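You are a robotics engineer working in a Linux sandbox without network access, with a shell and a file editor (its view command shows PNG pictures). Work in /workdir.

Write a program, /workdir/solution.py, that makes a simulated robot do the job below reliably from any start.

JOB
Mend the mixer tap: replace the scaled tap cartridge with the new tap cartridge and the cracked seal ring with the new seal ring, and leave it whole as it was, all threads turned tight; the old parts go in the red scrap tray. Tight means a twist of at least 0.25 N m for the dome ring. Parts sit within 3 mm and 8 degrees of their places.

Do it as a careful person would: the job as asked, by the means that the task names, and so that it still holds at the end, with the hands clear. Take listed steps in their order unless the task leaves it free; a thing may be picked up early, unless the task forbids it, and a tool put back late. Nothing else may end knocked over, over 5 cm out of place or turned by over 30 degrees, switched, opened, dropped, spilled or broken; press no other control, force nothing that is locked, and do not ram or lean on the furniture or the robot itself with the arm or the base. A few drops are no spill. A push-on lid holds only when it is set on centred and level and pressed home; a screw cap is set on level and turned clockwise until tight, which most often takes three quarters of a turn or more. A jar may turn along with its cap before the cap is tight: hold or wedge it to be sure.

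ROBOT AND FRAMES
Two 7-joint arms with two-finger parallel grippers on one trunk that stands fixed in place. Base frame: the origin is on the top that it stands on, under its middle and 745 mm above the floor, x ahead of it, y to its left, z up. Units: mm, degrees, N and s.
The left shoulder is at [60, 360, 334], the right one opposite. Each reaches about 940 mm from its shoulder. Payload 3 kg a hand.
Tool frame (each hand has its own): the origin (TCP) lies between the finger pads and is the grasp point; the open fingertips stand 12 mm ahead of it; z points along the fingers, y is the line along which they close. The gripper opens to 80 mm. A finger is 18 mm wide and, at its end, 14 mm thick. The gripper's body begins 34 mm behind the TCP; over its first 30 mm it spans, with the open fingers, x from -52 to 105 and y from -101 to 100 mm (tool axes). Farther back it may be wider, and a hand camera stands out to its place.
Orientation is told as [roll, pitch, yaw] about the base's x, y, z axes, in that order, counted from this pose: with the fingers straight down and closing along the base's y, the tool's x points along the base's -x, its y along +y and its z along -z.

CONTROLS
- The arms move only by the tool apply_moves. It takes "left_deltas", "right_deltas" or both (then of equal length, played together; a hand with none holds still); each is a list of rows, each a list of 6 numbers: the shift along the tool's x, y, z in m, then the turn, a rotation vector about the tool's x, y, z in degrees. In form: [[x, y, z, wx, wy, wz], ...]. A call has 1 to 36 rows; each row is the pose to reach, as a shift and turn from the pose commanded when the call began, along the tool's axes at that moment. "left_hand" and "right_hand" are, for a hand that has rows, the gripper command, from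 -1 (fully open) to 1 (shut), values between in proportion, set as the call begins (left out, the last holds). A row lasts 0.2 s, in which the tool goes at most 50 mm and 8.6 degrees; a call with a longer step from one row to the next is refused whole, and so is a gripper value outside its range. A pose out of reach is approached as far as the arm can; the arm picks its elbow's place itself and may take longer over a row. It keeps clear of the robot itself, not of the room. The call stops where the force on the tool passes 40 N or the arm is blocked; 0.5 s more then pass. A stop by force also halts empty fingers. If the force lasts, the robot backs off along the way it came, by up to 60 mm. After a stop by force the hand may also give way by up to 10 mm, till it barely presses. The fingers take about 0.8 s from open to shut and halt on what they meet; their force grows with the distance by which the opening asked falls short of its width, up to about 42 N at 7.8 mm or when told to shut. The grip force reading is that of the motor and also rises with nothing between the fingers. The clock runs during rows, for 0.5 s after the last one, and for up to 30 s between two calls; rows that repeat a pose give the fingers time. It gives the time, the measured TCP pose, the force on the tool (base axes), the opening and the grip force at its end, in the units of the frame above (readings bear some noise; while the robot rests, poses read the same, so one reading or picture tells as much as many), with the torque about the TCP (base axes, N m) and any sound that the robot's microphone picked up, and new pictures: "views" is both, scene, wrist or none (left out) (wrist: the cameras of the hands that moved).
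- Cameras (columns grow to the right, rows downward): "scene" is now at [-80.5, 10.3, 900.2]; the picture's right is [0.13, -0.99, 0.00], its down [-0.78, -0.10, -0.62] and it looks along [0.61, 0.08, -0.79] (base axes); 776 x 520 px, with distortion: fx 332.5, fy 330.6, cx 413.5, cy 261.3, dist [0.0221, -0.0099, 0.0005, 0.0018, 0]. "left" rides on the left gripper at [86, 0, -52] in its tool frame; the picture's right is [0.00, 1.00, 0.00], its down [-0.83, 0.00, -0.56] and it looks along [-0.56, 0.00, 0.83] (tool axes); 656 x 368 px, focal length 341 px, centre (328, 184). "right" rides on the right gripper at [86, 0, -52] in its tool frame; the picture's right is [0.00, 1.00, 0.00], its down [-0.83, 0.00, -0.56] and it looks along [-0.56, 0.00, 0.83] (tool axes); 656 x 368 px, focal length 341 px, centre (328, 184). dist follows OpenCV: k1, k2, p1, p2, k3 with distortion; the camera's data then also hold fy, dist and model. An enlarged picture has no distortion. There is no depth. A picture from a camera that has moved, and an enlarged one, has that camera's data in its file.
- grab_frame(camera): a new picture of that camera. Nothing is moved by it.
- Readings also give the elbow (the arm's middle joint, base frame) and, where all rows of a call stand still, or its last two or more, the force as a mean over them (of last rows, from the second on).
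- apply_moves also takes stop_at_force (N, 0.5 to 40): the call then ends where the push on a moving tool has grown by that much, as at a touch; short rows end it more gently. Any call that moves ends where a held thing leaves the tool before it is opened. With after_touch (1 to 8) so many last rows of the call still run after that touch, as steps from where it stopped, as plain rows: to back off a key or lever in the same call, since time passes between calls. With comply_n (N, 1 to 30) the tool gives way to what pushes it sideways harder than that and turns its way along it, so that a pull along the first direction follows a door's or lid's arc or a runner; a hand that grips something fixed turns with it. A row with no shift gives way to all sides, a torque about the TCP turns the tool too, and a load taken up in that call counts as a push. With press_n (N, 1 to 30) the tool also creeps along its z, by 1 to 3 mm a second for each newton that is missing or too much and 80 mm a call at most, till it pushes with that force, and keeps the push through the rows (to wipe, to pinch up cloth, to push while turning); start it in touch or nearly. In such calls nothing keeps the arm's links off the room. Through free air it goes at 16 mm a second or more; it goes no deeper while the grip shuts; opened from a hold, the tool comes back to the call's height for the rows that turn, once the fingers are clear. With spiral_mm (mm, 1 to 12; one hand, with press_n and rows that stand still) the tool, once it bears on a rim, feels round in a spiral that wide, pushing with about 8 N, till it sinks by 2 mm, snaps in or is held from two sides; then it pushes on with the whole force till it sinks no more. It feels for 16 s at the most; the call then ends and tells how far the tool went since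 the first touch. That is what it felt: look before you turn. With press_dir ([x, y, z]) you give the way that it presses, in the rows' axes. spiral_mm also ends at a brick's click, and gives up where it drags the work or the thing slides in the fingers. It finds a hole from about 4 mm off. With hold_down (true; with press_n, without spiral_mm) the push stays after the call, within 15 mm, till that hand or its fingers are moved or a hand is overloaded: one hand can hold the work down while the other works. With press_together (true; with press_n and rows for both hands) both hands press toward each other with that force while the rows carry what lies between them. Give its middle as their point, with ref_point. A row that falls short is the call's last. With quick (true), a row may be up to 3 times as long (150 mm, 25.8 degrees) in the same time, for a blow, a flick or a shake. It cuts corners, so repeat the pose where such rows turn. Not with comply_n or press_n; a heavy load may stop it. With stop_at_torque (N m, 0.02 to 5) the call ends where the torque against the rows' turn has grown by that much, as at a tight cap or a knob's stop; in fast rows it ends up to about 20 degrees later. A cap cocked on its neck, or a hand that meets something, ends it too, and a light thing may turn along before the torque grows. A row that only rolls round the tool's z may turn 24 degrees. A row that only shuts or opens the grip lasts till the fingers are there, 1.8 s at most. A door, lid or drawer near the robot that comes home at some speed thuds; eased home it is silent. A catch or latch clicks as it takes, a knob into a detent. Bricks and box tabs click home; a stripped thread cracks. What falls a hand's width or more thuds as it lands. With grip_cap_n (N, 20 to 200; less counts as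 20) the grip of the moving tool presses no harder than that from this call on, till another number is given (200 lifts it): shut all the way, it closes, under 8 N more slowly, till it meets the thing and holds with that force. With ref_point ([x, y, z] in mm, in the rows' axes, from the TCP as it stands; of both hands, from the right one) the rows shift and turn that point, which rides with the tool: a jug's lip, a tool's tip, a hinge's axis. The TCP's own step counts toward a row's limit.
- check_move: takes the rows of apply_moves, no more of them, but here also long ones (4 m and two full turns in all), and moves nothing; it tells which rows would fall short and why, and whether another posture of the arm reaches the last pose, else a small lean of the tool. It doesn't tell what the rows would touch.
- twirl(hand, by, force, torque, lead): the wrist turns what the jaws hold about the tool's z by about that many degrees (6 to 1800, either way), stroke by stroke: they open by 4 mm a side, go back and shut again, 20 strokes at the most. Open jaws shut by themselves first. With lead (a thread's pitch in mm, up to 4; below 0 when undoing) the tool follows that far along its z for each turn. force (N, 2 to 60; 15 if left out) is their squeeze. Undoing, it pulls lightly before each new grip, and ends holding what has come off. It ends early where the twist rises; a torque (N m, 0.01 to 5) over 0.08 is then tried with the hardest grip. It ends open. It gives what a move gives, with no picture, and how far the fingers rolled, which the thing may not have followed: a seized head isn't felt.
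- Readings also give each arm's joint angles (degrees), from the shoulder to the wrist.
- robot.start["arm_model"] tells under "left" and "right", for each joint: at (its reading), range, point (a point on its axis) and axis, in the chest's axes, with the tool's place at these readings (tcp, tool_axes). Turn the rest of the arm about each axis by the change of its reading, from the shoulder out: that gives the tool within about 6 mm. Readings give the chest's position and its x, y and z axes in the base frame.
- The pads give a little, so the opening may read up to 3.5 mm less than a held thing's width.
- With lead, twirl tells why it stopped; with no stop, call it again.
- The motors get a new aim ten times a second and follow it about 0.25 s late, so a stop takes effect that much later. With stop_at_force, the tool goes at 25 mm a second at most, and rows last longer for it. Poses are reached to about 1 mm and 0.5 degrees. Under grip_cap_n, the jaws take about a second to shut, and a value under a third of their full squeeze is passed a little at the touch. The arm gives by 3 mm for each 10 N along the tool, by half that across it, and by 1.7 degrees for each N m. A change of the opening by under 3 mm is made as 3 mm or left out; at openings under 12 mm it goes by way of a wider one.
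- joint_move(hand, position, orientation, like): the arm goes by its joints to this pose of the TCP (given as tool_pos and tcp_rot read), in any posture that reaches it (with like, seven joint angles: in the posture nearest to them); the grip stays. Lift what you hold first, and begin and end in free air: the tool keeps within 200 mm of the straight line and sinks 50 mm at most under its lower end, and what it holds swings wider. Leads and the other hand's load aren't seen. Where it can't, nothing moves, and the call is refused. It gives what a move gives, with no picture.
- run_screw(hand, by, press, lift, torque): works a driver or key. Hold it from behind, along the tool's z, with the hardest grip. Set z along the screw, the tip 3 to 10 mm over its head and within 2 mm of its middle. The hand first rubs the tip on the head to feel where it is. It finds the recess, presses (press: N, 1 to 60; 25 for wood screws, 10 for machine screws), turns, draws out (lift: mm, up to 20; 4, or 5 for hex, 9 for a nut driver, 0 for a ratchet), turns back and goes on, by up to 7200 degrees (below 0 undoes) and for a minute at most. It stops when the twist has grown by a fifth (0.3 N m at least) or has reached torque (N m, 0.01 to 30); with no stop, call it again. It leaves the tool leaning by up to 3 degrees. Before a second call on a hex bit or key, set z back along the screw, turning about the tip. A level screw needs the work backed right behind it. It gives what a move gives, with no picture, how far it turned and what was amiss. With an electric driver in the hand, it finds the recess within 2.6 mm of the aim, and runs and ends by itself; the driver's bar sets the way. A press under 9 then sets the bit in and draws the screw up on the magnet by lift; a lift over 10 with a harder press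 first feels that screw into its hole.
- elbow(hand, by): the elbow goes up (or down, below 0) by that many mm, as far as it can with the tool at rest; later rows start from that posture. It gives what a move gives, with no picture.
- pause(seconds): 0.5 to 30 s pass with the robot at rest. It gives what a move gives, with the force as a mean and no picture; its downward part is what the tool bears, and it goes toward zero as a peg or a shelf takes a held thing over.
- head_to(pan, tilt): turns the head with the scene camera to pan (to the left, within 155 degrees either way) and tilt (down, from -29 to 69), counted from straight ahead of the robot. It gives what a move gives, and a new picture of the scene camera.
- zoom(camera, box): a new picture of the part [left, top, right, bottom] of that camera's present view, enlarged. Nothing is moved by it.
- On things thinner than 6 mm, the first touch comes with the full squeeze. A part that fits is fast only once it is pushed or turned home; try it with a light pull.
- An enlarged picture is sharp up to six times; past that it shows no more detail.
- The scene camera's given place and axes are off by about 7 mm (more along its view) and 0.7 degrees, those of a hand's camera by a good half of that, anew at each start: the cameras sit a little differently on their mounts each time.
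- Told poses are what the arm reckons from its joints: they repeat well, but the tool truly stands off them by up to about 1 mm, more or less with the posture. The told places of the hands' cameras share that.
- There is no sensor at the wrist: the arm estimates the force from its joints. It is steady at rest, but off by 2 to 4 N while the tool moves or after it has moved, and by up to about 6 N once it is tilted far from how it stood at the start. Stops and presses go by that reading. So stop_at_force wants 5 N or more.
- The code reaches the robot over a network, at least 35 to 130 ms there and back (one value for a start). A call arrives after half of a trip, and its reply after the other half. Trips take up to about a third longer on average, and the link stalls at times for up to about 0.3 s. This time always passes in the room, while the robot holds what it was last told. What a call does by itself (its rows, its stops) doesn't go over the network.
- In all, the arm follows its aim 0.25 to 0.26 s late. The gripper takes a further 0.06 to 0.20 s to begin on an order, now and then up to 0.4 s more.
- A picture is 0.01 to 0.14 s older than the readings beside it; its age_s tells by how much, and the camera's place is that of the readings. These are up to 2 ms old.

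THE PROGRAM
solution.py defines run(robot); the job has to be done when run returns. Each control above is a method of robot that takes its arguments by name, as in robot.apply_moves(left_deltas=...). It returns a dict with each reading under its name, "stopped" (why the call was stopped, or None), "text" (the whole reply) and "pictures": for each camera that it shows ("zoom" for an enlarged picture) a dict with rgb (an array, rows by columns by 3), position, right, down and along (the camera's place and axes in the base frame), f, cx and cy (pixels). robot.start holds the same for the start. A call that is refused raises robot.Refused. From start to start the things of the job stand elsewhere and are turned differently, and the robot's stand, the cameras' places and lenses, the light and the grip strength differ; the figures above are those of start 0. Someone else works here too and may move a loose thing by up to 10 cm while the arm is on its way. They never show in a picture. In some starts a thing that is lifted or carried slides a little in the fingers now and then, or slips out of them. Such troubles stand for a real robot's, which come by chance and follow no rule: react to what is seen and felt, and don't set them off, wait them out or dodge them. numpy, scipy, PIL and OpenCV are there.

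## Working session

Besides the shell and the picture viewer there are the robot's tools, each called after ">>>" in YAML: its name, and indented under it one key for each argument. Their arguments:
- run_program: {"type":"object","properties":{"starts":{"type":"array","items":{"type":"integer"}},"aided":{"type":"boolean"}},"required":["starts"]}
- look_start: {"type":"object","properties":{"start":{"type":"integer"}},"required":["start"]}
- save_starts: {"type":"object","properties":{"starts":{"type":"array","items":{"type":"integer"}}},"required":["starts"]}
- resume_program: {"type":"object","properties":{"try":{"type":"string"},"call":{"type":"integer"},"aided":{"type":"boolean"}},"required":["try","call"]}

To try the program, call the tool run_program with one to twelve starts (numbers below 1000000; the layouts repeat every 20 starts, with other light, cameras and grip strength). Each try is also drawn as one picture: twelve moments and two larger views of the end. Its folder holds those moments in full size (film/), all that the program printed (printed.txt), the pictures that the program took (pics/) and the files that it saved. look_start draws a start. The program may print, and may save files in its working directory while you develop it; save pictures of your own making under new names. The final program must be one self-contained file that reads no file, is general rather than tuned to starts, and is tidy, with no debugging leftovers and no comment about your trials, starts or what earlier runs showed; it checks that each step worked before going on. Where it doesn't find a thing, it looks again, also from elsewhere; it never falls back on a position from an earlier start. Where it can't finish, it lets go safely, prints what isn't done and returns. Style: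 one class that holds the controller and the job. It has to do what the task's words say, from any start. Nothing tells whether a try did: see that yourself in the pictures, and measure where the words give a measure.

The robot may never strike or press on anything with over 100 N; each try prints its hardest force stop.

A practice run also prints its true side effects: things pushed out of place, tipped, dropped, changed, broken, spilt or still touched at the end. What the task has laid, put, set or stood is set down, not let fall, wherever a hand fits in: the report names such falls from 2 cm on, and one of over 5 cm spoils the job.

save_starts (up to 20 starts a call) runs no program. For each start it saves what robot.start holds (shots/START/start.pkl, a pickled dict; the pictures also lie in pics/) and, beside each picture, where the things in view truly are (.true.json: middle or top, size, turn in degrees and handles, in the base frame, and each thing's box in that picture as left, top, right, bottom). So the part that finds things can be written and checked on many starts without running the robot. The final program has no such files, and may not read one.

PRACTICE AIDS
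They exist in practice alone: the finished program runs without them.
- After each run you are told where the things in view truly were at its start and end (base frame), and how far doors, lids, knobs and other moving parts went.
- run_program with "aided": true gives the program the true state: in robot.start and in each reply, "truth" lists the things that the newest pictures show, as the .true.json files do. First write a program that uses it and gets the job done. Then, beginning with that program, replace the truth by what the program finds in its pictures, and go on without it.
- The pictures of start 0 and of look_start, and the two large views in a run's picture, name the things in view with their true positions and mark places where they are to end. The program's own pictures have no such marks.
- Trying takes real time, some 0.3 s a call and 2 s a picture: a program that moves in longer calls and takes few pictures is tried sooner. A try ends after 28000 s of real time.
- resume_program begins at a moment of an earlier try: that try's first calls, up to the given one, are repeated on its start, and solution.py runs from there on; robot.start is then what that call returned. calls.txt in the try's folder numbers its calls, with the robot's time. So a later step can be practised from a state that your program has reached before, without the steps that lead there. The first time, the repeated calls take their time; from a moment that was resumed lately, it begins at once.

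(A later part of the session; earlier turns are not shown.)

View /workdir/v.png

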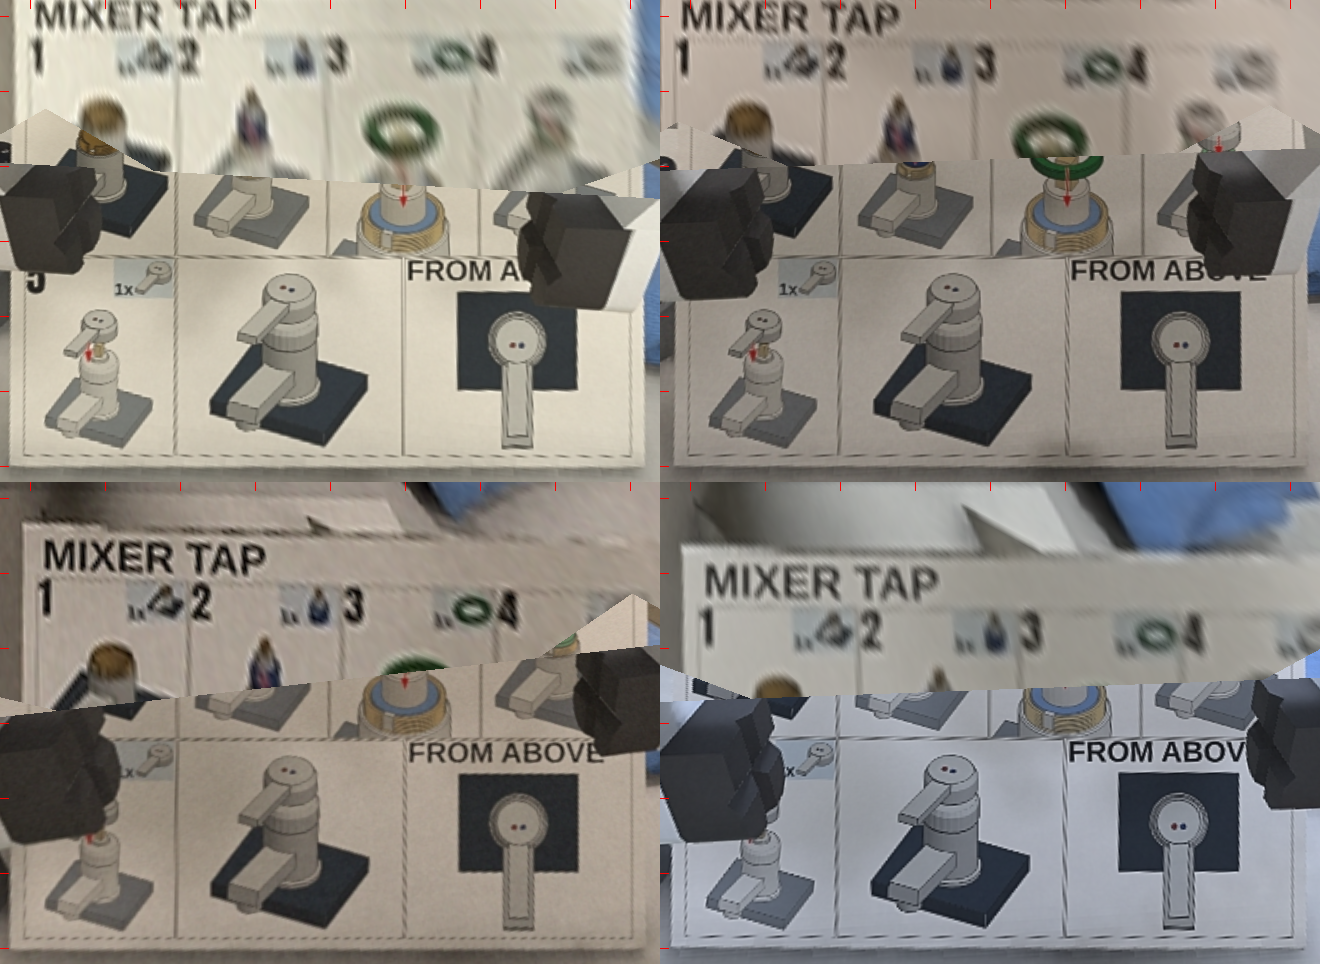

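```bash
cd /workdir && ls && ls src dev && cat mk.sh && wc -l src/*.py && cat src/a_geometry.py src/b_vision.py
```

```text
dev
m_scene.png
mk.sh
pics
runs
shots
solution.py
src
start0
v.png
v2.png
dev:
base.py
cal.pkl
d1.py
d2.py
d3.py
d4.py
d5.py
d6.py
data.py
e1.py
e10.py
e11.py
e12.py
e13.py
e2.py
e3.py
e4.py
e5.py
e6.py
e7.py
e8.py
e9.py
g1.py
g2.py
g3.py
g4.py
g5.py
g6.py
g7.py
geo.py
lay.py
lib.py
mont.py
o1
o2
off.py
src_v1
t1.py
t2.py
v1.py
v2.py
v3.py
wrap.py

src:
a_geometry.py
b_vision.py
c_shapes.py
d_job.py
#!/bin/bash
cd /workdir
if [ "$1" = final ]; then cat src/*.py > solution.py; else cat src/*.py dev/wrap.py "$@" > solution.py; fi
python3 -c "
import ast;ast.parse(open('solution.py').read())
exec(open('solution.py').read().replace(\"open('dev.txt', 'w')\",'None'))"
  133 src/a_geometry.py
  193 src/b_vision.py
  124 src/c_shapes.py
  659 src/d_job.py
 1109 total
from functools import lru_cache
from types import SimpleNamespace

import cv2
import numpy as np
from scipy.ndimage import map_coordinates
from scipy.spatial import ConvexHull
from scipy.spatial.transform import Rotation

UP = np.array([0.0, 0.0, 1.0])


# ---------------------------------------------------------------- frames

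def turn(axis, degrees):
    return Rotation.from_euler(axis, degrees, degrees=True).as_matrix()


def frame(position=(0, 0, 0), yaw=0.0, lean=np.eye(3)):
    """A 4 x 4 pose: leant first, then turned about the vertical."""
    pose = np.eye(4)
    pose[:3, :3], pose[:3, 3] = turn("z", yaw) @ lean, position
    return pose


def moved(pose, points):
    return np.asarray(points, float) @ pose[:3, :3].T + pose[:3, 3]


def nudged(pose, step):
    """The pose shifted by step[:3] and turned about its origin by the rotation vector step[3:]."""
    out = pose.copy()
    out[:3, :3] = Rotation.from_rotvec(step[3:], degrees=True).as_matrix() @ pose[:3, :3]
    out[:3, 3] += step[:3]
    return out


def bearing(vector):
    return float(np.degrees(np.arctan2(vector[1], vector[0])))


def wrapped(degrees):
    return (degrees + 180.0) % 360.0 - 180.0


def at_height(point, z):
    return np.array([point[0], point[1], z], float)


def raised(pose, rise):
    return frame(rise * UP) @ pose


def tilt(pose):
    """The angle between a pose's z and the vertical."""
    return float(np.degrees(np.arccos(np.clip(pose[2, 2], -1, 1))))


def apart(a, b):
    """The level distance between two points."""
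    return float(np.hypot(a[0] - b[0], a[1] - b[1]))


# ---------------------------------------------------------------- shapes

def solid(corners, tone=None, spacing=2.5):
    """A convex solid: its faces, and points along its edges with the two faces that meet there.

    Its tone is the mix of red, green and blue in which it outshines what lies around it.
    A solid without a tone is not looked for; it only hides things and stands in the way.
    """
    corners = np.asarray(corners, float)
    hull = ConvexHull(corners)
    normals, rows = hull.equations[:, :3], []
    for face, (ends, others) in enumerate(zip(hull.simplices, hull.neighbors)):
        for k, other in enumerate(others):
            if other > face and normals[face] @ normals[other] < 0.99999:
                start, span = corners[ends[k - 1]], corners[ends[k - 2]] - corners[ends[k - 1]]
                length = np.linalg.norm(span)
                count = max(1, round(length / spacing))
                rows += [[start + span * (i + 0.5) / count, span / length, normals[face], normals[other]]
                         for i in range(count)]
    points, tangents, first, second = np.array(rows).transpose(1, 0, 2)
    return SimpleNamespace(planes=np.unique(hull.equations.round(6), axis=0), corners=corners, tone=tone,
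                           points=points, tangents=tangents, first=first, second=second)


def box(xs, ys, zs, tone=None, spacing=2.5):
    return solid([(x, y, z) for x in xs for y in ys for z in zs], tone, spacing)


def lathe(profile, tone=None, centre=(0, 0), sides=40):
    """A round solid from (radius, height) pairs."""
    angles = np.arange(sides) * 2 * np.pi / sides
    return solid([(centre[0] + r * np.cos(a), centre[1] + r * np.sin(a), z)
                  for r, z in profile for a in angles], tone)


def slab(half_x, half_y, radius, z):
    """The corners of a level rectangle with rounded corners."""
    return [(sx * (half_x - radius + radius * np.cos(a)), sy * (half_y - radius + radius * np.sin(a)), z)
            for sx in (-1, 1) for sy in (-1, 1) for a in np.linspace(0, np.pi / 2, 5)]


def bar(half_width, thickness, root, tip, tone):
    """A bar along y; root and tip give y and the height of its top."""
    return solid([(x, y, z - depth) for x in (-half_width, half_width) for y, z in (root, tip)
                  for depth in (0, thickness)], tone)


def corners_of(solids):
    return np.concatenate([shape.corners for shape in solids])


def middle_of(solids):
    """The middle of a thing's main solid."""
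    return solids[0].corners.mean(0)


def placed(solids, pose):
    """The solids as they stand in the room: points on their edges, their faces and their bounds."""
    for shape in solids:
        points = moved(pose, np.vstack([shape.points, shape.corners]))
        yield SimpleNamespace(points=points, planes=shape.planes @ np.linalg.inv(pose),
                              low=points.min(0), high=points.max(0))


def gap(one, other):
    """How far two placed solids are apart at least; below zero where they overlap."""
    bounds = max((one.low - other.high).max(), (other.low - one.high).max())
    if bounds > 40:
        return bounds
    return min((a.points @ b.planes[:, :3].T + b.planes[:, 3]).max(1).min() for a, b in ((one, other), (other, one)))


# ---------------------------------------------------------------- seeing

def project(view, points):
    local = (points - view.pose[:3, 3]) @ view.pose[:3, :3]
    return view.centre + view.f * local[..., :2] / np.maximum(local[..., 2:], 1.0)


def make_view(picture, mount=None):
    """A picture with its camera's pose, put right by the camera's measured mounting error."""
    told = np.eye(4)
    told[:3] = np.column_stack([picture[key] for key in ("right", "down", "along", "position")])
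    rgb = picture["rgb"].astype(np.float32)
    return SimpleNamespace(rgb=cv2.GaussianBlur(rgb / rgb.mean(), (0, 0), 0.8), told=told,
                           pose=told if mount is None else told @ mount, f=picture["f"],
                           centre=np.array([picture["cx"], picture["cy"]]) - 0.5, screens=[], maps={})


def hidden(points, eye, solids, pose):
    """Tells which of the points these solids hide from the eye."""
    back = np.linalg.inv(pose)
    points, eye = moved(back, points), moved(back, eye)
    result = np.zeros(len(points), bool)
    for shape in solids:
        near = points @ shape.planes[:, :3].T + shape.planes[:, 3] + 0.3
        far = shape.planes[:, :3] @ eye + shape.planes[:, 3] + 0.3
        share = near / np.where(near == far, 1e-9, near - far)
        enters = np.where(near > 0, np.where(far > 0, 2.0, share), 0.0).max(axis=1)
        leaves = np.where((near <= 0) & (far > 0), share, 1.0).min(axis=1)
        result |= enters < leaves
    return result


def outline(solids, pose, view, clip=True):
    """The edges that the view should show: points in the thing's frame, outward normals, tones."""
    eye = moved(np.linalg.inv(pose), view.pose[:3, 3])
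    found = []
    for shape in solids:
        if shape.tone is None:
            continue
        rays = eye - shape.points
        first, second = (shape.first * rays).sum(1) > 0, (shape.second * rays).sum(1) > 0
        keep = first != second
        if not any(shape.tone):
            keep |= first & second & ((shape.first * shape.second).sum(1) < 0.6)
        outward = np.cross(shape.tangents, rays)
        outward *= np.where((outward * (shape.first + shape.second)).sum(1) < 0, -1, 1)[:, None]
        found.append(np.stack([shape.points, shape.tangents, outward / np.linalg.norm(outward, axis=1)[:, None],
                               np.broadcast_to(shape.tone, rays.shape)], 1)[keep])
    points, tangents, outward, tones = np.concatenate(found).transpose(1, 0, 2)
    world = moved(pose, points)
    pixels = project(view, world)
    along = project(view, moved(pose, points + 0.1 * tangents)) - pixels
    normals = along[:, ::-1] * [1, -1] / (np.linalg.norm(along, axis=1)[:, None] + 1e-9)
    normals *= np.sign(((project(view, moved(pose, points + 0.1 * outward)) - pixels) * normals).sum(1))[:, None]
    keep = ((pixels > 2) & (pixels < np.array(view.rgb.shape[1::-1]) - 3)).all(1) | (not clip)
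    for screen, place in [(solids, pose)] + view.screens:
        keep[keep] = ~hidden(world[keep], view.pose[:3, 3], screen, place)
    return points[keep], normals[keep], tones[keep]


def edge_offsets(view, pixels, normals, tones, reach):
    """How far along each normal the picture's edge lies, and how clear that edge is (0 to 1)."""
    steps = np.arange(-reach - 1, reach + 1.01, 0.5)
    spots = pixels[:, None] + steps[:, None] * normals[:, None]
    colours = np.stack([map_coordinates(view.rgb[..., c], [spots[..., 1], spots[..., 0]], order=1, mode="nearest")
                        for c in range(3)], -1)
    fall = colours[:, :-2] - colours[:, 2:]
    strength = np.where(tones.any(1)[:, None], (fall * tones[:, None]).sum(-1), 0.4 * np.linalg.norm(fall, axis=-1))
    before, here, after = strength[:, :-2], strength[:, 1:-1], strength[:, 2:]
    clear = np.where((here >= before) & (here > after) & (here > 0), here ** 2 / (here ** 2 + 0.025 ** 2), 0)
    best = (clear * np.sqrt(np.abs(here)) * np.exp(-(steps[2:-2] / reach) ** 2)).argmax(1)
    pick = np.arange(len(pixels)), best
    bend = np.minimum(before[pick] - 2 * here[pick] + after[pick], -1e-9)
    return steps[2:-2][best] + np.clip(0.25 * (before[pick] - after[pick]) / bend, -0.25, 0.25), clear[pick]


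def fit(solids, pose, views, slack, reaches=(8, 5, 3, 2, 2), mount_slack=None):
    """Draws a thing's pose onto its edges in the views.

    slack tells how far each of the six pose values is likely to be off. With mount_slack,
    the mounting error that the views' camera has in all of them is fitted too.
    """
    slack = np.r_[slack, np.zeros(6) if mount_slack is None else mount_slack]
    free, values, start = np.flatnonzero(slack), np.zeros(12), [view.pose for view in views]

    def seen(values, outlines):
        placed = nudged(pose, values[:6])
        for view, camera in zip(views, start):
            view.pose = camera @ nudged(np.eye(4), values[6:])
        return [project(view, moved(placed, lines[0])) for view, lines in zip(views, outlines)]

    for reach in reaches:
        outlines = [outline(solids, nudged(pose, values[:6]), view) for view in views]
        normals = np.concatenate([lines[1] for lines in outlines])
        if len(normals) < 12:
            return pose
        pixels = seen(values, outlines)
        offsets, clear = np.concatenate([edge_offsets(view, spots, *lines[1:], reach) for view, spots, lines
                                         in zip(views, pixels, outlines) if len(spots)], axis=1)
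        pull = np.column_stack([((np.concatenate(seen(values + 0.01 * np.eye(12)[k], outlines))
                                  - np.concatenate(pixels)) * normals).sum(1) / 0.01 for k in free])
        step, stiffness = np.zeros(len(free)), 4.0 / slack[free] ** 2
        for spread in np.geomspace(reach, 0.2 * reach, 6):
            weights = clear / (1 + ((offsets - pull @ step) / spread) ** 2) ** 2
            step = np.linalg.solve(pull.T * weights @ pull + np.diag(stiffness),
                                   pull.T * weights @ offsets - stiffness * values[free])
        values[free] += step
        seen(values, outlines)
    return nudged(pose, values[:6])


def edges_found(solids, pose, views):
    """For each point of the expected outlines: how clearly (0 to 1) an edge lies right there."""
    found = [np.zeros(0)]
    for view in views:
        points, normals, tones = outline(solids, pose, view)
        if len(points):
            offsets, clear = edge_offsets(view, project(view, moved(pose, points)), normals, tones, 2)
            found.append(clear * (np.abs(offsets) < 1.0))
    return np.concatenate(found)


def likeness(solids, pose, views):
    """The share of the expected outlines that the views show."""
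    found = edges_found(solids, pose, views)
    return found.sum() / (len(found) + 10)


def tint(solids, pose, views, tone):
    """How much the colour just inside the outline of a thing's main solid leans toward a tone."""
    colours = []
    for view in views:
        points, normals, _ = outline(solids[:1], pose, view)
        columns, rows = (project(view, moved(pose, points)) - 1.5 * normals).round().astype(int).T
        colours += list(view.rgb[rows, columns] + 0.01)
    return np.median(np.dot(colours, tone) / np.sum(colours, axis=1)) if colours else 0.0


def edge_map(view, tone):
    """For 16 directions and each pixel: how clear an edge of this tone lies close by."""
    if tone not in view.maps:
        slopes = [cv2.Sobel(view.rgb, -1, dx, 1 - dx) / -8 for dx in (1, 0)]
        layers = []
        for angle in np.arange(16) * np.pi / 8:
            fall, skew = (slopes[0] * np.float32(np.cos(a)) + slopes[1] * np.float32(np.sin(a))
                          for a in (angle, angle + np.pi / 2))
            fall, skew = (x @ np.float32(tone) if any(tone) else 0.4 * np.linalg.norm(x, axis=-1) for x in (fall, skew))
            strength = np.maximum(fall - np.abs(skew), 0) ** 2
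            layers.append(np.pad(cv2.dilate(strength / (strength + 0.025 ** 2), np.ones((5, 5))), 1))
        view.maps[tone] = np.array(layers, np.float16)
    return view.maps[tone]


def on_level(view, pixels, z):
    """Where the rays through these pixels meet the level z."""
    rays = np.dstack([(pixels - view.centre) / view.f, np.ones(pixels.shape[:2])]) @ view.pose[:3, :3].T
    return view.pose[:3, 3] + rays * (z - view.pose[2, 3]) / np.minimum(rays[..., 2:], -1e-3)


def search(solids, rests, view, allowed, count=6):
    """Slides a thing over the picture in each of its resting poses; gives the likeliest poses.

    allowed tells, for an array of places of the thing's middle, which of them to try.
    """
    height, width = view.rgb.shape[:2]
    grid = np.dstack(np.meshgrid(np.arange(2, width, 4.0), np.arange(2, height, 4.0)))
    tiles = [np.s_[row:row + 32, column:column + 32]
             for row in range(0, len(grid), 32) for column in range(0, len(grid[0]), 32)]
    bare = SimpleNamespace(**{**vars(view), "screens": []})
    found = []
    for rest in rests:
        middle = moved(rest, middle_of(solids))
        places = on_level(view, grid, middle[2])
        tried = allowed(places)
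        for tile in tiles:
            shifts = places[tile][tried[tile]] - middle
            if not len(shifts):
                continue
            points, normals, tones = outline(solids, frame(shifts.mean(0)) @ rest, bare, clip=False)
            some = np.linspace(0, len(points) - 1, 70).astype(int)
            pixels = project(view, moved(rest, points[some])[:, None] + shifts).round().astype(int) + 1
            columns, rows = pixels[..., 0].clip(0, width + 1), pixels[..., 1].clip(0, height + 1)
            layers = np.round(np.arctan2(normals[some, 1], normals[some, 0]) * 8 / np.pi).astype(int) % 16
            scores = np.mean([edge_map(view, tuple(tone))[layer, row, column] for tone, layer, row, column
                              in zip(tones[some], layers, rows, columns)], axis=0, dtype=np.float32)
            found += [(scores[k], frame(shifts[k]) @ rest) for k in np.argsort(-scores)[:count]]
    best = []
    for _, pose in sorted(found, key=lambda pair: -pair[0]):
        if len(best) < count and all(np.abs(pose - other)[:3].max(0) @ [40, 0, 40, 1] > 14 for other in best):
            best.append(pose)
    return best
```

```bash
cd /workdir && cat src/c_shapes.py dev/wrap.py dev/off.py
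```

```text
# ---------------------------------------------------------------- the things of the job
# Each is given in its own frame. The tap and its board share one: the origin lies on the table
# under the tap's axis, x runs along the board and the spout points along -y.

ANY, SHINY, WHITE, DARK = (0, 0, 0), (0.3, 0.3, 0.3), (0.5, 0.2, -0.1), (-0.1, -0.7, 0.6)
RED, GREEN, BLUE = (0.6, -0.4, -0.2), (-0.6, 0.7, -0.3), (-0.5, -0.2, 0.6)
SAGE, WOOD, BRASS, NOT_GREEN = (-0.9, 0.6, 0.1), (0.5, 0.1, -0.6), (0.4, 0.3, -0.7), (0.6, -0.7, 0.3)
BOARD_TOP, TRAY_FLOOR, CARTRIDGE_SHOULDER = 12.0, 4.0, 32.2

BOARD = [box((-259.8, 259.8), (-139.8, 110), (11.9, 12), SAGE, 6)] + [
    box(np.multiply(xs, sx), np.multiply(ys, sy), (18.1, 18.6), WOOD, 2) for sx in (-1, 1) for sy in (-1, 1)
    for xs, ys in (((55.6, 62.7), (27.5, 52.7)), ((37.5, 56.5), (45.6, 52.7)))]
BOARD_BULK = [box((-260, 260), (-140, 110), (0, BOARD_TOP), None, 10), lathe([(16.3, 12), (16.3, 20)], centre=(205, 50))] + [
    box((37.5 * sx, 62.7 * sx), (27.5 * sy, 52.7 * sy), (12, 18)) for sx in (-1, 1) for sy in (-1, 1)]
TABLE = [box((-900, 900), (-900, 900), (-20, 0), None, 500)]
TAP = [box((-54.9, 54.9), (-44.9, 44.9), (12, 26.9), DARK), lathe([(27.15, 32), (27.15, 32.5)], SHINY),
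       lathe([(23.5, 26.9), (23.5, 85)]), lathe([(21, 85), (21, 96)], BRASS),
       bar(11, 13.5, (-20, 67), (-93.4, 73), ANY), lathe([(9, 48), (9, 62)], centre=(0, -84), sides=12)]
LEVER = [lathe([(22.8, 0), (22.8, 16), (20.1, 22)], ANY), bar(8.1, 6.2, (-19, 20.4), (-84.8, 30.7), ANY),
         lathe([(2.15, 24.2), (2.15, 24.7)], RED, (-4.04, -4.07), 16),
         lathe([(2.15, 24.2), (2.15, 24.7)], BLUE, (4.04, -4.07), 16)]
DOME = [lathe([(24.85, 0), (24.85, 16), (23.85, 19), (19.6, 22), (14.6, 24)], ANY),
        lathe([(12.75, 24), (12.75, 24.1)], ANY), lathe([(21.3, -0.1), (21.3, 0)], ANY)]
TRAY = [solid(slab(70.1, 50.1, 11.9, 24) + slab(70.1, 50.1, 11.9, 21) + slab(66.9, 48.5, 11.9, 0), RED, 4)]
TRAY_BULK = [box((-70, 70), (-50, 50), (0, TRAY_FLOOR))] + [
    box(xs, ys, (0, 24)) for sign in (-1, 1)
    for xs, ys in (((-70, 70), (45 * sign, 50 * sign)), ((65 * sign, 70 * sign), (-50, 50)))]
LEAFLET = [solid([(x, y + back, z) for x in (-210, 210) for y, z in ((-94, 2), (53, 265)) for back in (0, 2)], ANY, 8)]
LEAFLET_BULK = [solid([(x, y, z) for x in (-210, 210) for y, z in ((-96, 0), (53, 265), (96, 265), (96, 0))], None, 8)]


def cartridge_shape(body, neck, stem):
    return [lathe([(17.2, 0), (17.2, 32.2)], body), lathe([(12.05, 32.2), (12.05, 49), (11.05, 50)], neck),
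            box((-3.95, 3.95), (-3.95, 3.95), (50, 67.6), stem, 1.5),
            box((-2.45, 2.45), (-20.15, -17), (23.1, 31.9), neck, 1)]


def seal_shape(ring, hole):
    return [lathe([(18.4, 0), (18.95, 0.6), (18.95, 5.1), (18.4, 5.7)], ring), lathe([(12.85, 5.7), (12.85, 5.75)], hole)]


def resting(solids, lean, yaws):
    """The poses in which a thing may rest on the level 0, leant like this."""
    lowest = (solids[0].corners @ lean.T)[:, 2].min()
    return [frame(-lowest * UP, yaw, lean) for yaw in yaws]


def make_thing(name, looks, bulk=None, leans=(), hue=(ANY, -1, 1), **facts):
    """leans pairs each lean about x in which the thing may rest with the yaws that are worth trying.

    hue is a tone with the least and the most tint of it that the thing shows.
    """
    rests = [pose for lean, yaws in leans for pose in resting(looks, turn("x", lean), yaws)]
    return SimpleNamespace(name=name, looks=looks, bulk=bulk or looks, rests=rests, hue=hue, pose=None, **facts)


def grips(heights, width, headings, pitch=0):
    """Ways to hold a thing across its axis, the best first: the tool's pose in its frame, the width there."""
    return [SimpleNamespace(pose=tool_pose(0, 0, height, heading, 0, pitch), width=width, cost=150.0 * rank)
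            for rank, height in enumerate(heights) for heading in headings]


# ---------------------------------------------------------------- the arms

DOWN = np.diag([-1.0, 1.0, -1.0])
SHOULDERS = {"left": np.array([60.0, 360.0, 334.0]), "right": np.array([60.0, -360.0, 334.0])}
UPPER_ARM, FOREARM, WRIST_OFFSET, WRIST_BACK = 327.0, 393.0, 88.0, 207.0
PALM = [box((-32, 32), (-102, 102), (-100, -34), None, 8), box((-54, 0), (-18, 18), (-100, -34), None, 8),
        box((30, 108), (-25, 25), (-80, -34), None, 8), lathe([(60, -270), (60, -100)], sides=8)]
SLEEVE = [lathe([(70, -60), (70, FOREARM)], sides=8)]


@lru_cache(maxsize=None)
def finger_shape(opening):
    return [box((-10, 10), (side * opening / 2, side * (opening / 2 + thickness)), zs, None, 4)
            for side in (-1, 1) for thickness, zs in ((15, (-10, 10)), (27, (-34, -10)))]


def tool_pose(x, y, z, heading, roll=0.0, pitch=0.0):
    """Heading 0 has the fingers closing along y and the camera toward -x; pitch raises the camera."""
    return frame((x, y, z), heading, Rotation.from_rotvec([roll, pitch, 0], degrees=True).as_matrix() @ DOWN)


def middle_heading(hand, point):
    """The heading that has the wrist in the middle of its range."""
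    return bearing(point - SHOULDERS[hand]) + (45 if hand == "right" else -45)


def posture(hand, pose):
    """The six values of tool_pose, with the heading counted as the wrist has to turn."""
    attitude, middle = pose[:3, :3] @ DOWN, middle_heading(hand, pose[:3, 3])
    heading = middle + wrapped(2 * bearing(Rotation.from_matrix(attitude).as_quat()[:1:-1]) - middle)
    lean = Rotation.from_matrix(turn("z", -heading) @ attitude).as_rotvec(degrees=True)
    return np.r_[pose[:3, 3], heading, lean[:2]]


def between(hand, start, goal, step):
    """Tool poses from start to goal, no further apart than step and than the wrist may turn in a row."""
    here, there = posture(hand, start), posture(hand, goal)
    count = int(max(np.linalg.norm((there - here)[:3]) / step, np.linalg.norm((there - here)[3:]) / 7.5)) + 1
    return [tool_pose(*values) for values in np.linspace(here, there, count + 1)[1:]]


def row_to(start, goal):
    step = np.linalg.inv(start) @ goal
    return np.r_[step[:3, 3] / 1000, Rotation.from_matrix(step[:3, :3]).as_rotvec(degrees=True)].tolist()


def after_row(start, row, share=1.0):
    return start @ nudged(np.eye(4), share * np.multiply(row, [1000, 1000, 1000, 1, 1, 1]))


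def forearm_pose(hand, tool):
    """Where the forearm lies, from the wrist along its z to the elbow, with the elbow up."""
    wrist = moved(tool, -WRIST_BACK * UP)
    toward = SHOULDERS[hand] + 250 * UP - wrist
    toward -= tool[:3, 2] * (toward @ tool[:3, 2])
    wrist += WRIST_OFFSET * toward / np.linalg.norm(toward)
    line = SHOULDERS[hand] - wrist
    span = np.linalg.norm(line)
    bend = np.arccos(np.clip((FOREARM ** 2 + span ** 2 - UPPER_ARM ** 2) / (2 * FOREARM * span), -1, 1))
    return frame(wrist, bearing(line), turn("y", np.degrees(np.arccos(line[2] / span) - bend)))


# ================================================================ DEV LOGGING (never part of the final program)
import pickle, time, traceback, sys
_LOG = open('dev.txt', 'w'); _EV = []; _T = {}; _PIC = [0]
_NAMES = {'lever': 'tap lever', 'dome ring': 'dome ring', 'old cartridge': 'scaled tap cartridge', 'new cartridge': 'tap cartridge',
          'old seal ring': 'cracked seal ring', 'new seal ring': 'seal ring', 'scrap tray': 'scrap tray', 'tap': 'tap body', 'leaflet': 'mixer tap leaflet', 'board': 'mixer tap board'}
_MID = {'lever': (0, -32.6, 16), 'dome ring': (0, 0, 12), 'old cartridge': (0, -1.5, 34), 'new cartridge': (0, -1.5, 34), 'old seal ring': (0, 0, 3), 'new seal ring': (0, 0, 3),
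        'scrap tray': (0, 0, 12.5), 'tap': (0, -26.7, 54), 'leaflet': (0, 0, 133), 'board': (0, -15, 11)}
def _log(*a): print(*a, file=_LOG, flush=True)
def _r(x, n=1): return np.round(np.asarray(x, float), n).tolist()
def _cmp(thing, pose):
    if pose is None: return 'None'
    t = _T.get(_NAMES.get(thing.name)); s = f"p {_r(pose[:3, 3])} yaw {bearing(pose[:3, 0]):.1f} tilt {tilt(pose):.1f}"
    if t and 'centre' in t: s += f" | err {_r(moved(pose, _MID[thing.name]) - t['centre'])} true yaw {t['yaw']} tilt {t['tilt']}"
    return s
class _Spy:
    def __init__(s, robot): s._r = robot; s.start = robot.start; s.Refused = robot.Refused; s.n = 0; s._note(robot.start)
    def _note(s, o):
        for t in o.get('truth') or []: _T[t['name']] = t
    def __getattr__(s, name):
        def f(**k):
            o = getattr(s._r, name)(**k); s.n += 1; s._note(o)
            if name == 'apply_moves':
                h = 'left' if 'left_deltas' in k else 'right'; rows = k[h + '_deltas']
                _log(f"    {s.n} t{o['clock']} {h[0]} n{len(rows)} d{_r(np.array(rows[-1]) * [1000, 1000, 1000, 1, 1, 1])}", {a: b for a, b in k.items() if 'deltas' not in a} or '',
                     '->', o[h + '_tool_pos'], o[h + '_tcp_rot'], 'F', o[h + '_wrist_force'], 'T', o[h + '_ft_torque'][2], 'w', o[h + '_grip_width'], 'g', o[h + '_grip_force'],
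                     'HEARD ' + str(o['heard']) if o.get('heard') else '', 'STOP ' + o['stopped'][:110] if o['stopped'] else '')
            elif name in ('grab_frame', 'zoom'): _PIC[0] = s.n; _log(f"    {s.n} picture")
            elif name == 'check_move': _log(f"    {s.n} check", o['text'][:100])
            return o
        return f
def _wrap(name, after=None):
    inner = getattr(TapMender, name)
    def f(self, *a, **k):
        t0 = time.process_time()
        if after is None: _log(f"# {name}", *[x.name for x in a if hasattr(x, 'name')], f"(call {self.robot.n} t{self.reading['clock']})")
        try: out = inner(self, *a, **k)
        except RuntimeError as e: _log(f"  !! {name}: {e}"); raise
        if after: _log(f"  {name} [{time.process_time() - t0:.1f}s]", after(self, out, *a))
        return out
    setattr(TapMender, name, f)
def _keep(self, kind, thing, views, pose):
    _EV.append(dict(kind=kind, name=thing.name, pose=pose, views=[dict(n=v.n, pose=v.pose.copy(), tool=v.tool, w=v.w) for v in views if hasattr(v, 'n')],
                    world={t.name: t.pose for t in self.things}, truth=dict(_T), hand=self.hand))
_look = TapMender.look
def _l(self):
    v = _look(self); v.n = _PIC[0]; v.tool = self.tool(); v.w = float(self.read('grip_width')); self._view = v; return v
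TapMender.look = _l
def _spot(self, pose, thing, views, *a):
    _keep(self, 'spot', thing, views, pose)
    return f"{thing.name}: {_cmp(thing, pose)} like {[round(float(likeness(thing.looks, pose, [v])), 2) for v in views] if pose is not None else ''}" + (f' tint {tint(thing.looks, pose, views, thing.hue[0]):.2f}' if pose is not None and any(thing.hue[0]) else '')
def _grip(self, *a):
    p, sc = self.grip_seen; _keep(self, 'grip', self.held, [self._view], self.in_hand)
    return f"{self.held.name}: in hand {_r(self.in_hand[:3, 3])} seen-diff {_r(p[:3, 3] - self.in_hand[:3, 3])} rot {_r(Rotation.from_matrix(p[:3, :3] @ self.in_hand[:3, :3].T).as_rotvec(degrees=True))} like {sc:.2f} {_cmp(self.held, self.tool() @ self.in_hand)}"
_wrap('spot', _spot); _wrap('check_grip', _grip)
_wrap('refit_tap', lambda s, o, v: f"{_cmp(s.tap, s.tap.pose)} like {likeness(TAP, s.tap.pose, v):.2f}")
_wrap('calibrate', lambda s, o: f"{_cmp(s.tap, s.tap.pose)} like {likeness(s.board.looks, s.tap.pose, o):.2f} mount {_r(s.mounts[s.hand][:3, 3])}")
_wrap('choose', lambda s, o, *a: _r(posture(s.hand, o[0])))
_wrap('lower', lambda s, o, *a: f"lack {o:.1f}")
_wrap('confirm', lambda s, o, t: (_keep(s, 'confirm', t, [s._view], t.pose), f"{t.name} {_cmp(t, t.pose)} like {likeness(t.looks, t.pose, [s._view]):.2f}")[1])
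for _n in ('survey', 'take_off', 'scrap', 'fit_cartridge', 'fit_seal', 'fit_dome', 'fit_lever', 'free_hand', 'put_down', 'pick_up', 'tighten'): _wrap(_n)
def run(robot):
    try: TapMender(_Spy(robot)).run()
    except Exception: _log(traceback.format_exc()); print(traceback.format_exc()[-600:])
    pickle.dump(_EV, open('events.pkl', 'wb'))
"""offline replay of logged looks"""
import pickle, json, time
exec(open("/workdir/dev/lib.py").read())
exec(src('abcd'))
_NAMES = {'lever': 'tap lever', 'dome ring': 'dome ring', 'old cartridge': 'scaled tap cartridge', 'new cartridge': 'tap cartridge',
          'old seal ring': 'cracked seal ring', 'new seal ring': 'seal ring', 'scrap tray': 'scrap tray', 'tap': 'tap body', 'leaflet': 'mixer tap leaflet', 'board': 'mixer tap board'}
_MID = {'lever': (0, -32.6, 16), 'dome ring': (0, 0, 12), 'old cartridge': (0, -1.5, 34), 'new cartridge': (0, -1.5, 34), 'old seal ring': (0, 0, 3), 'new seal ring': (0, 0, 3),
        'scrap tray': (0, 0, 12.5), 'tap': (0, -26.7, 54), 'leaflet': (0, 0, 133), 'board': (0, -15, 11)}
class Rb:
    start = {}; Refused = KeyError
    def check_move(s, **k): return {'text': 'ok'}
def events(run): return pickle.load(open(f'/workdir/runs/{run}/events.pkl', 'rb'))
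def picture(run, n):
    calls = [int(l.split()[0]) for l in open(f'/workdir/runs/{run}/dev.txt') if l.endswith(' picture\n')]
    files = sorted((f for f in glob.glob(f'/workdir/runs/{run}/pics/*.png') if '/000_' not in f), key=lambda f: int(f.split('/')[-1].split('_')[0]))
    f = files[calls.index(n)]
    P = json.load(open(f[:-4] + '.json')); P = {k: np.array(v) if isinstance(v, list) else v for k, v in P.items()}
    P['rgb'] = cv2.imread(f)[..., ::-1].copy(); return P
def setup(run, e):
    m = TapMender(Rb()); m.hand = e['hand']
    for t in m.things: t.pose = e['world'][t.name]
    views = []
    for v in e['views']:
        P = picture(run, v['n']); w = make_view(P); w.pose = v['pose'].copy(); w.fingers = [(finger_shape(round(v['w'])), v['tool'])]; w.raw = P['rgb']; w.tool = v['tool']; views.append(w)
    thing = [t for t in m.things if t.name == e['name']][0]
    return m, thing, views
def err(e, pose):
    t = e['truth'].get(_NAMES[e['name']])
    return None if pose is None or not t else np.round(moved(pose, _MID[e['name']]) - t['centre'], 1)
RUNS = lambda n: sorted((r.split('/')[-1] for r in glob.glob(f'/workdir/runs/{n}_start*')), key=lambda r: int(r.split('start')[1]))
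```

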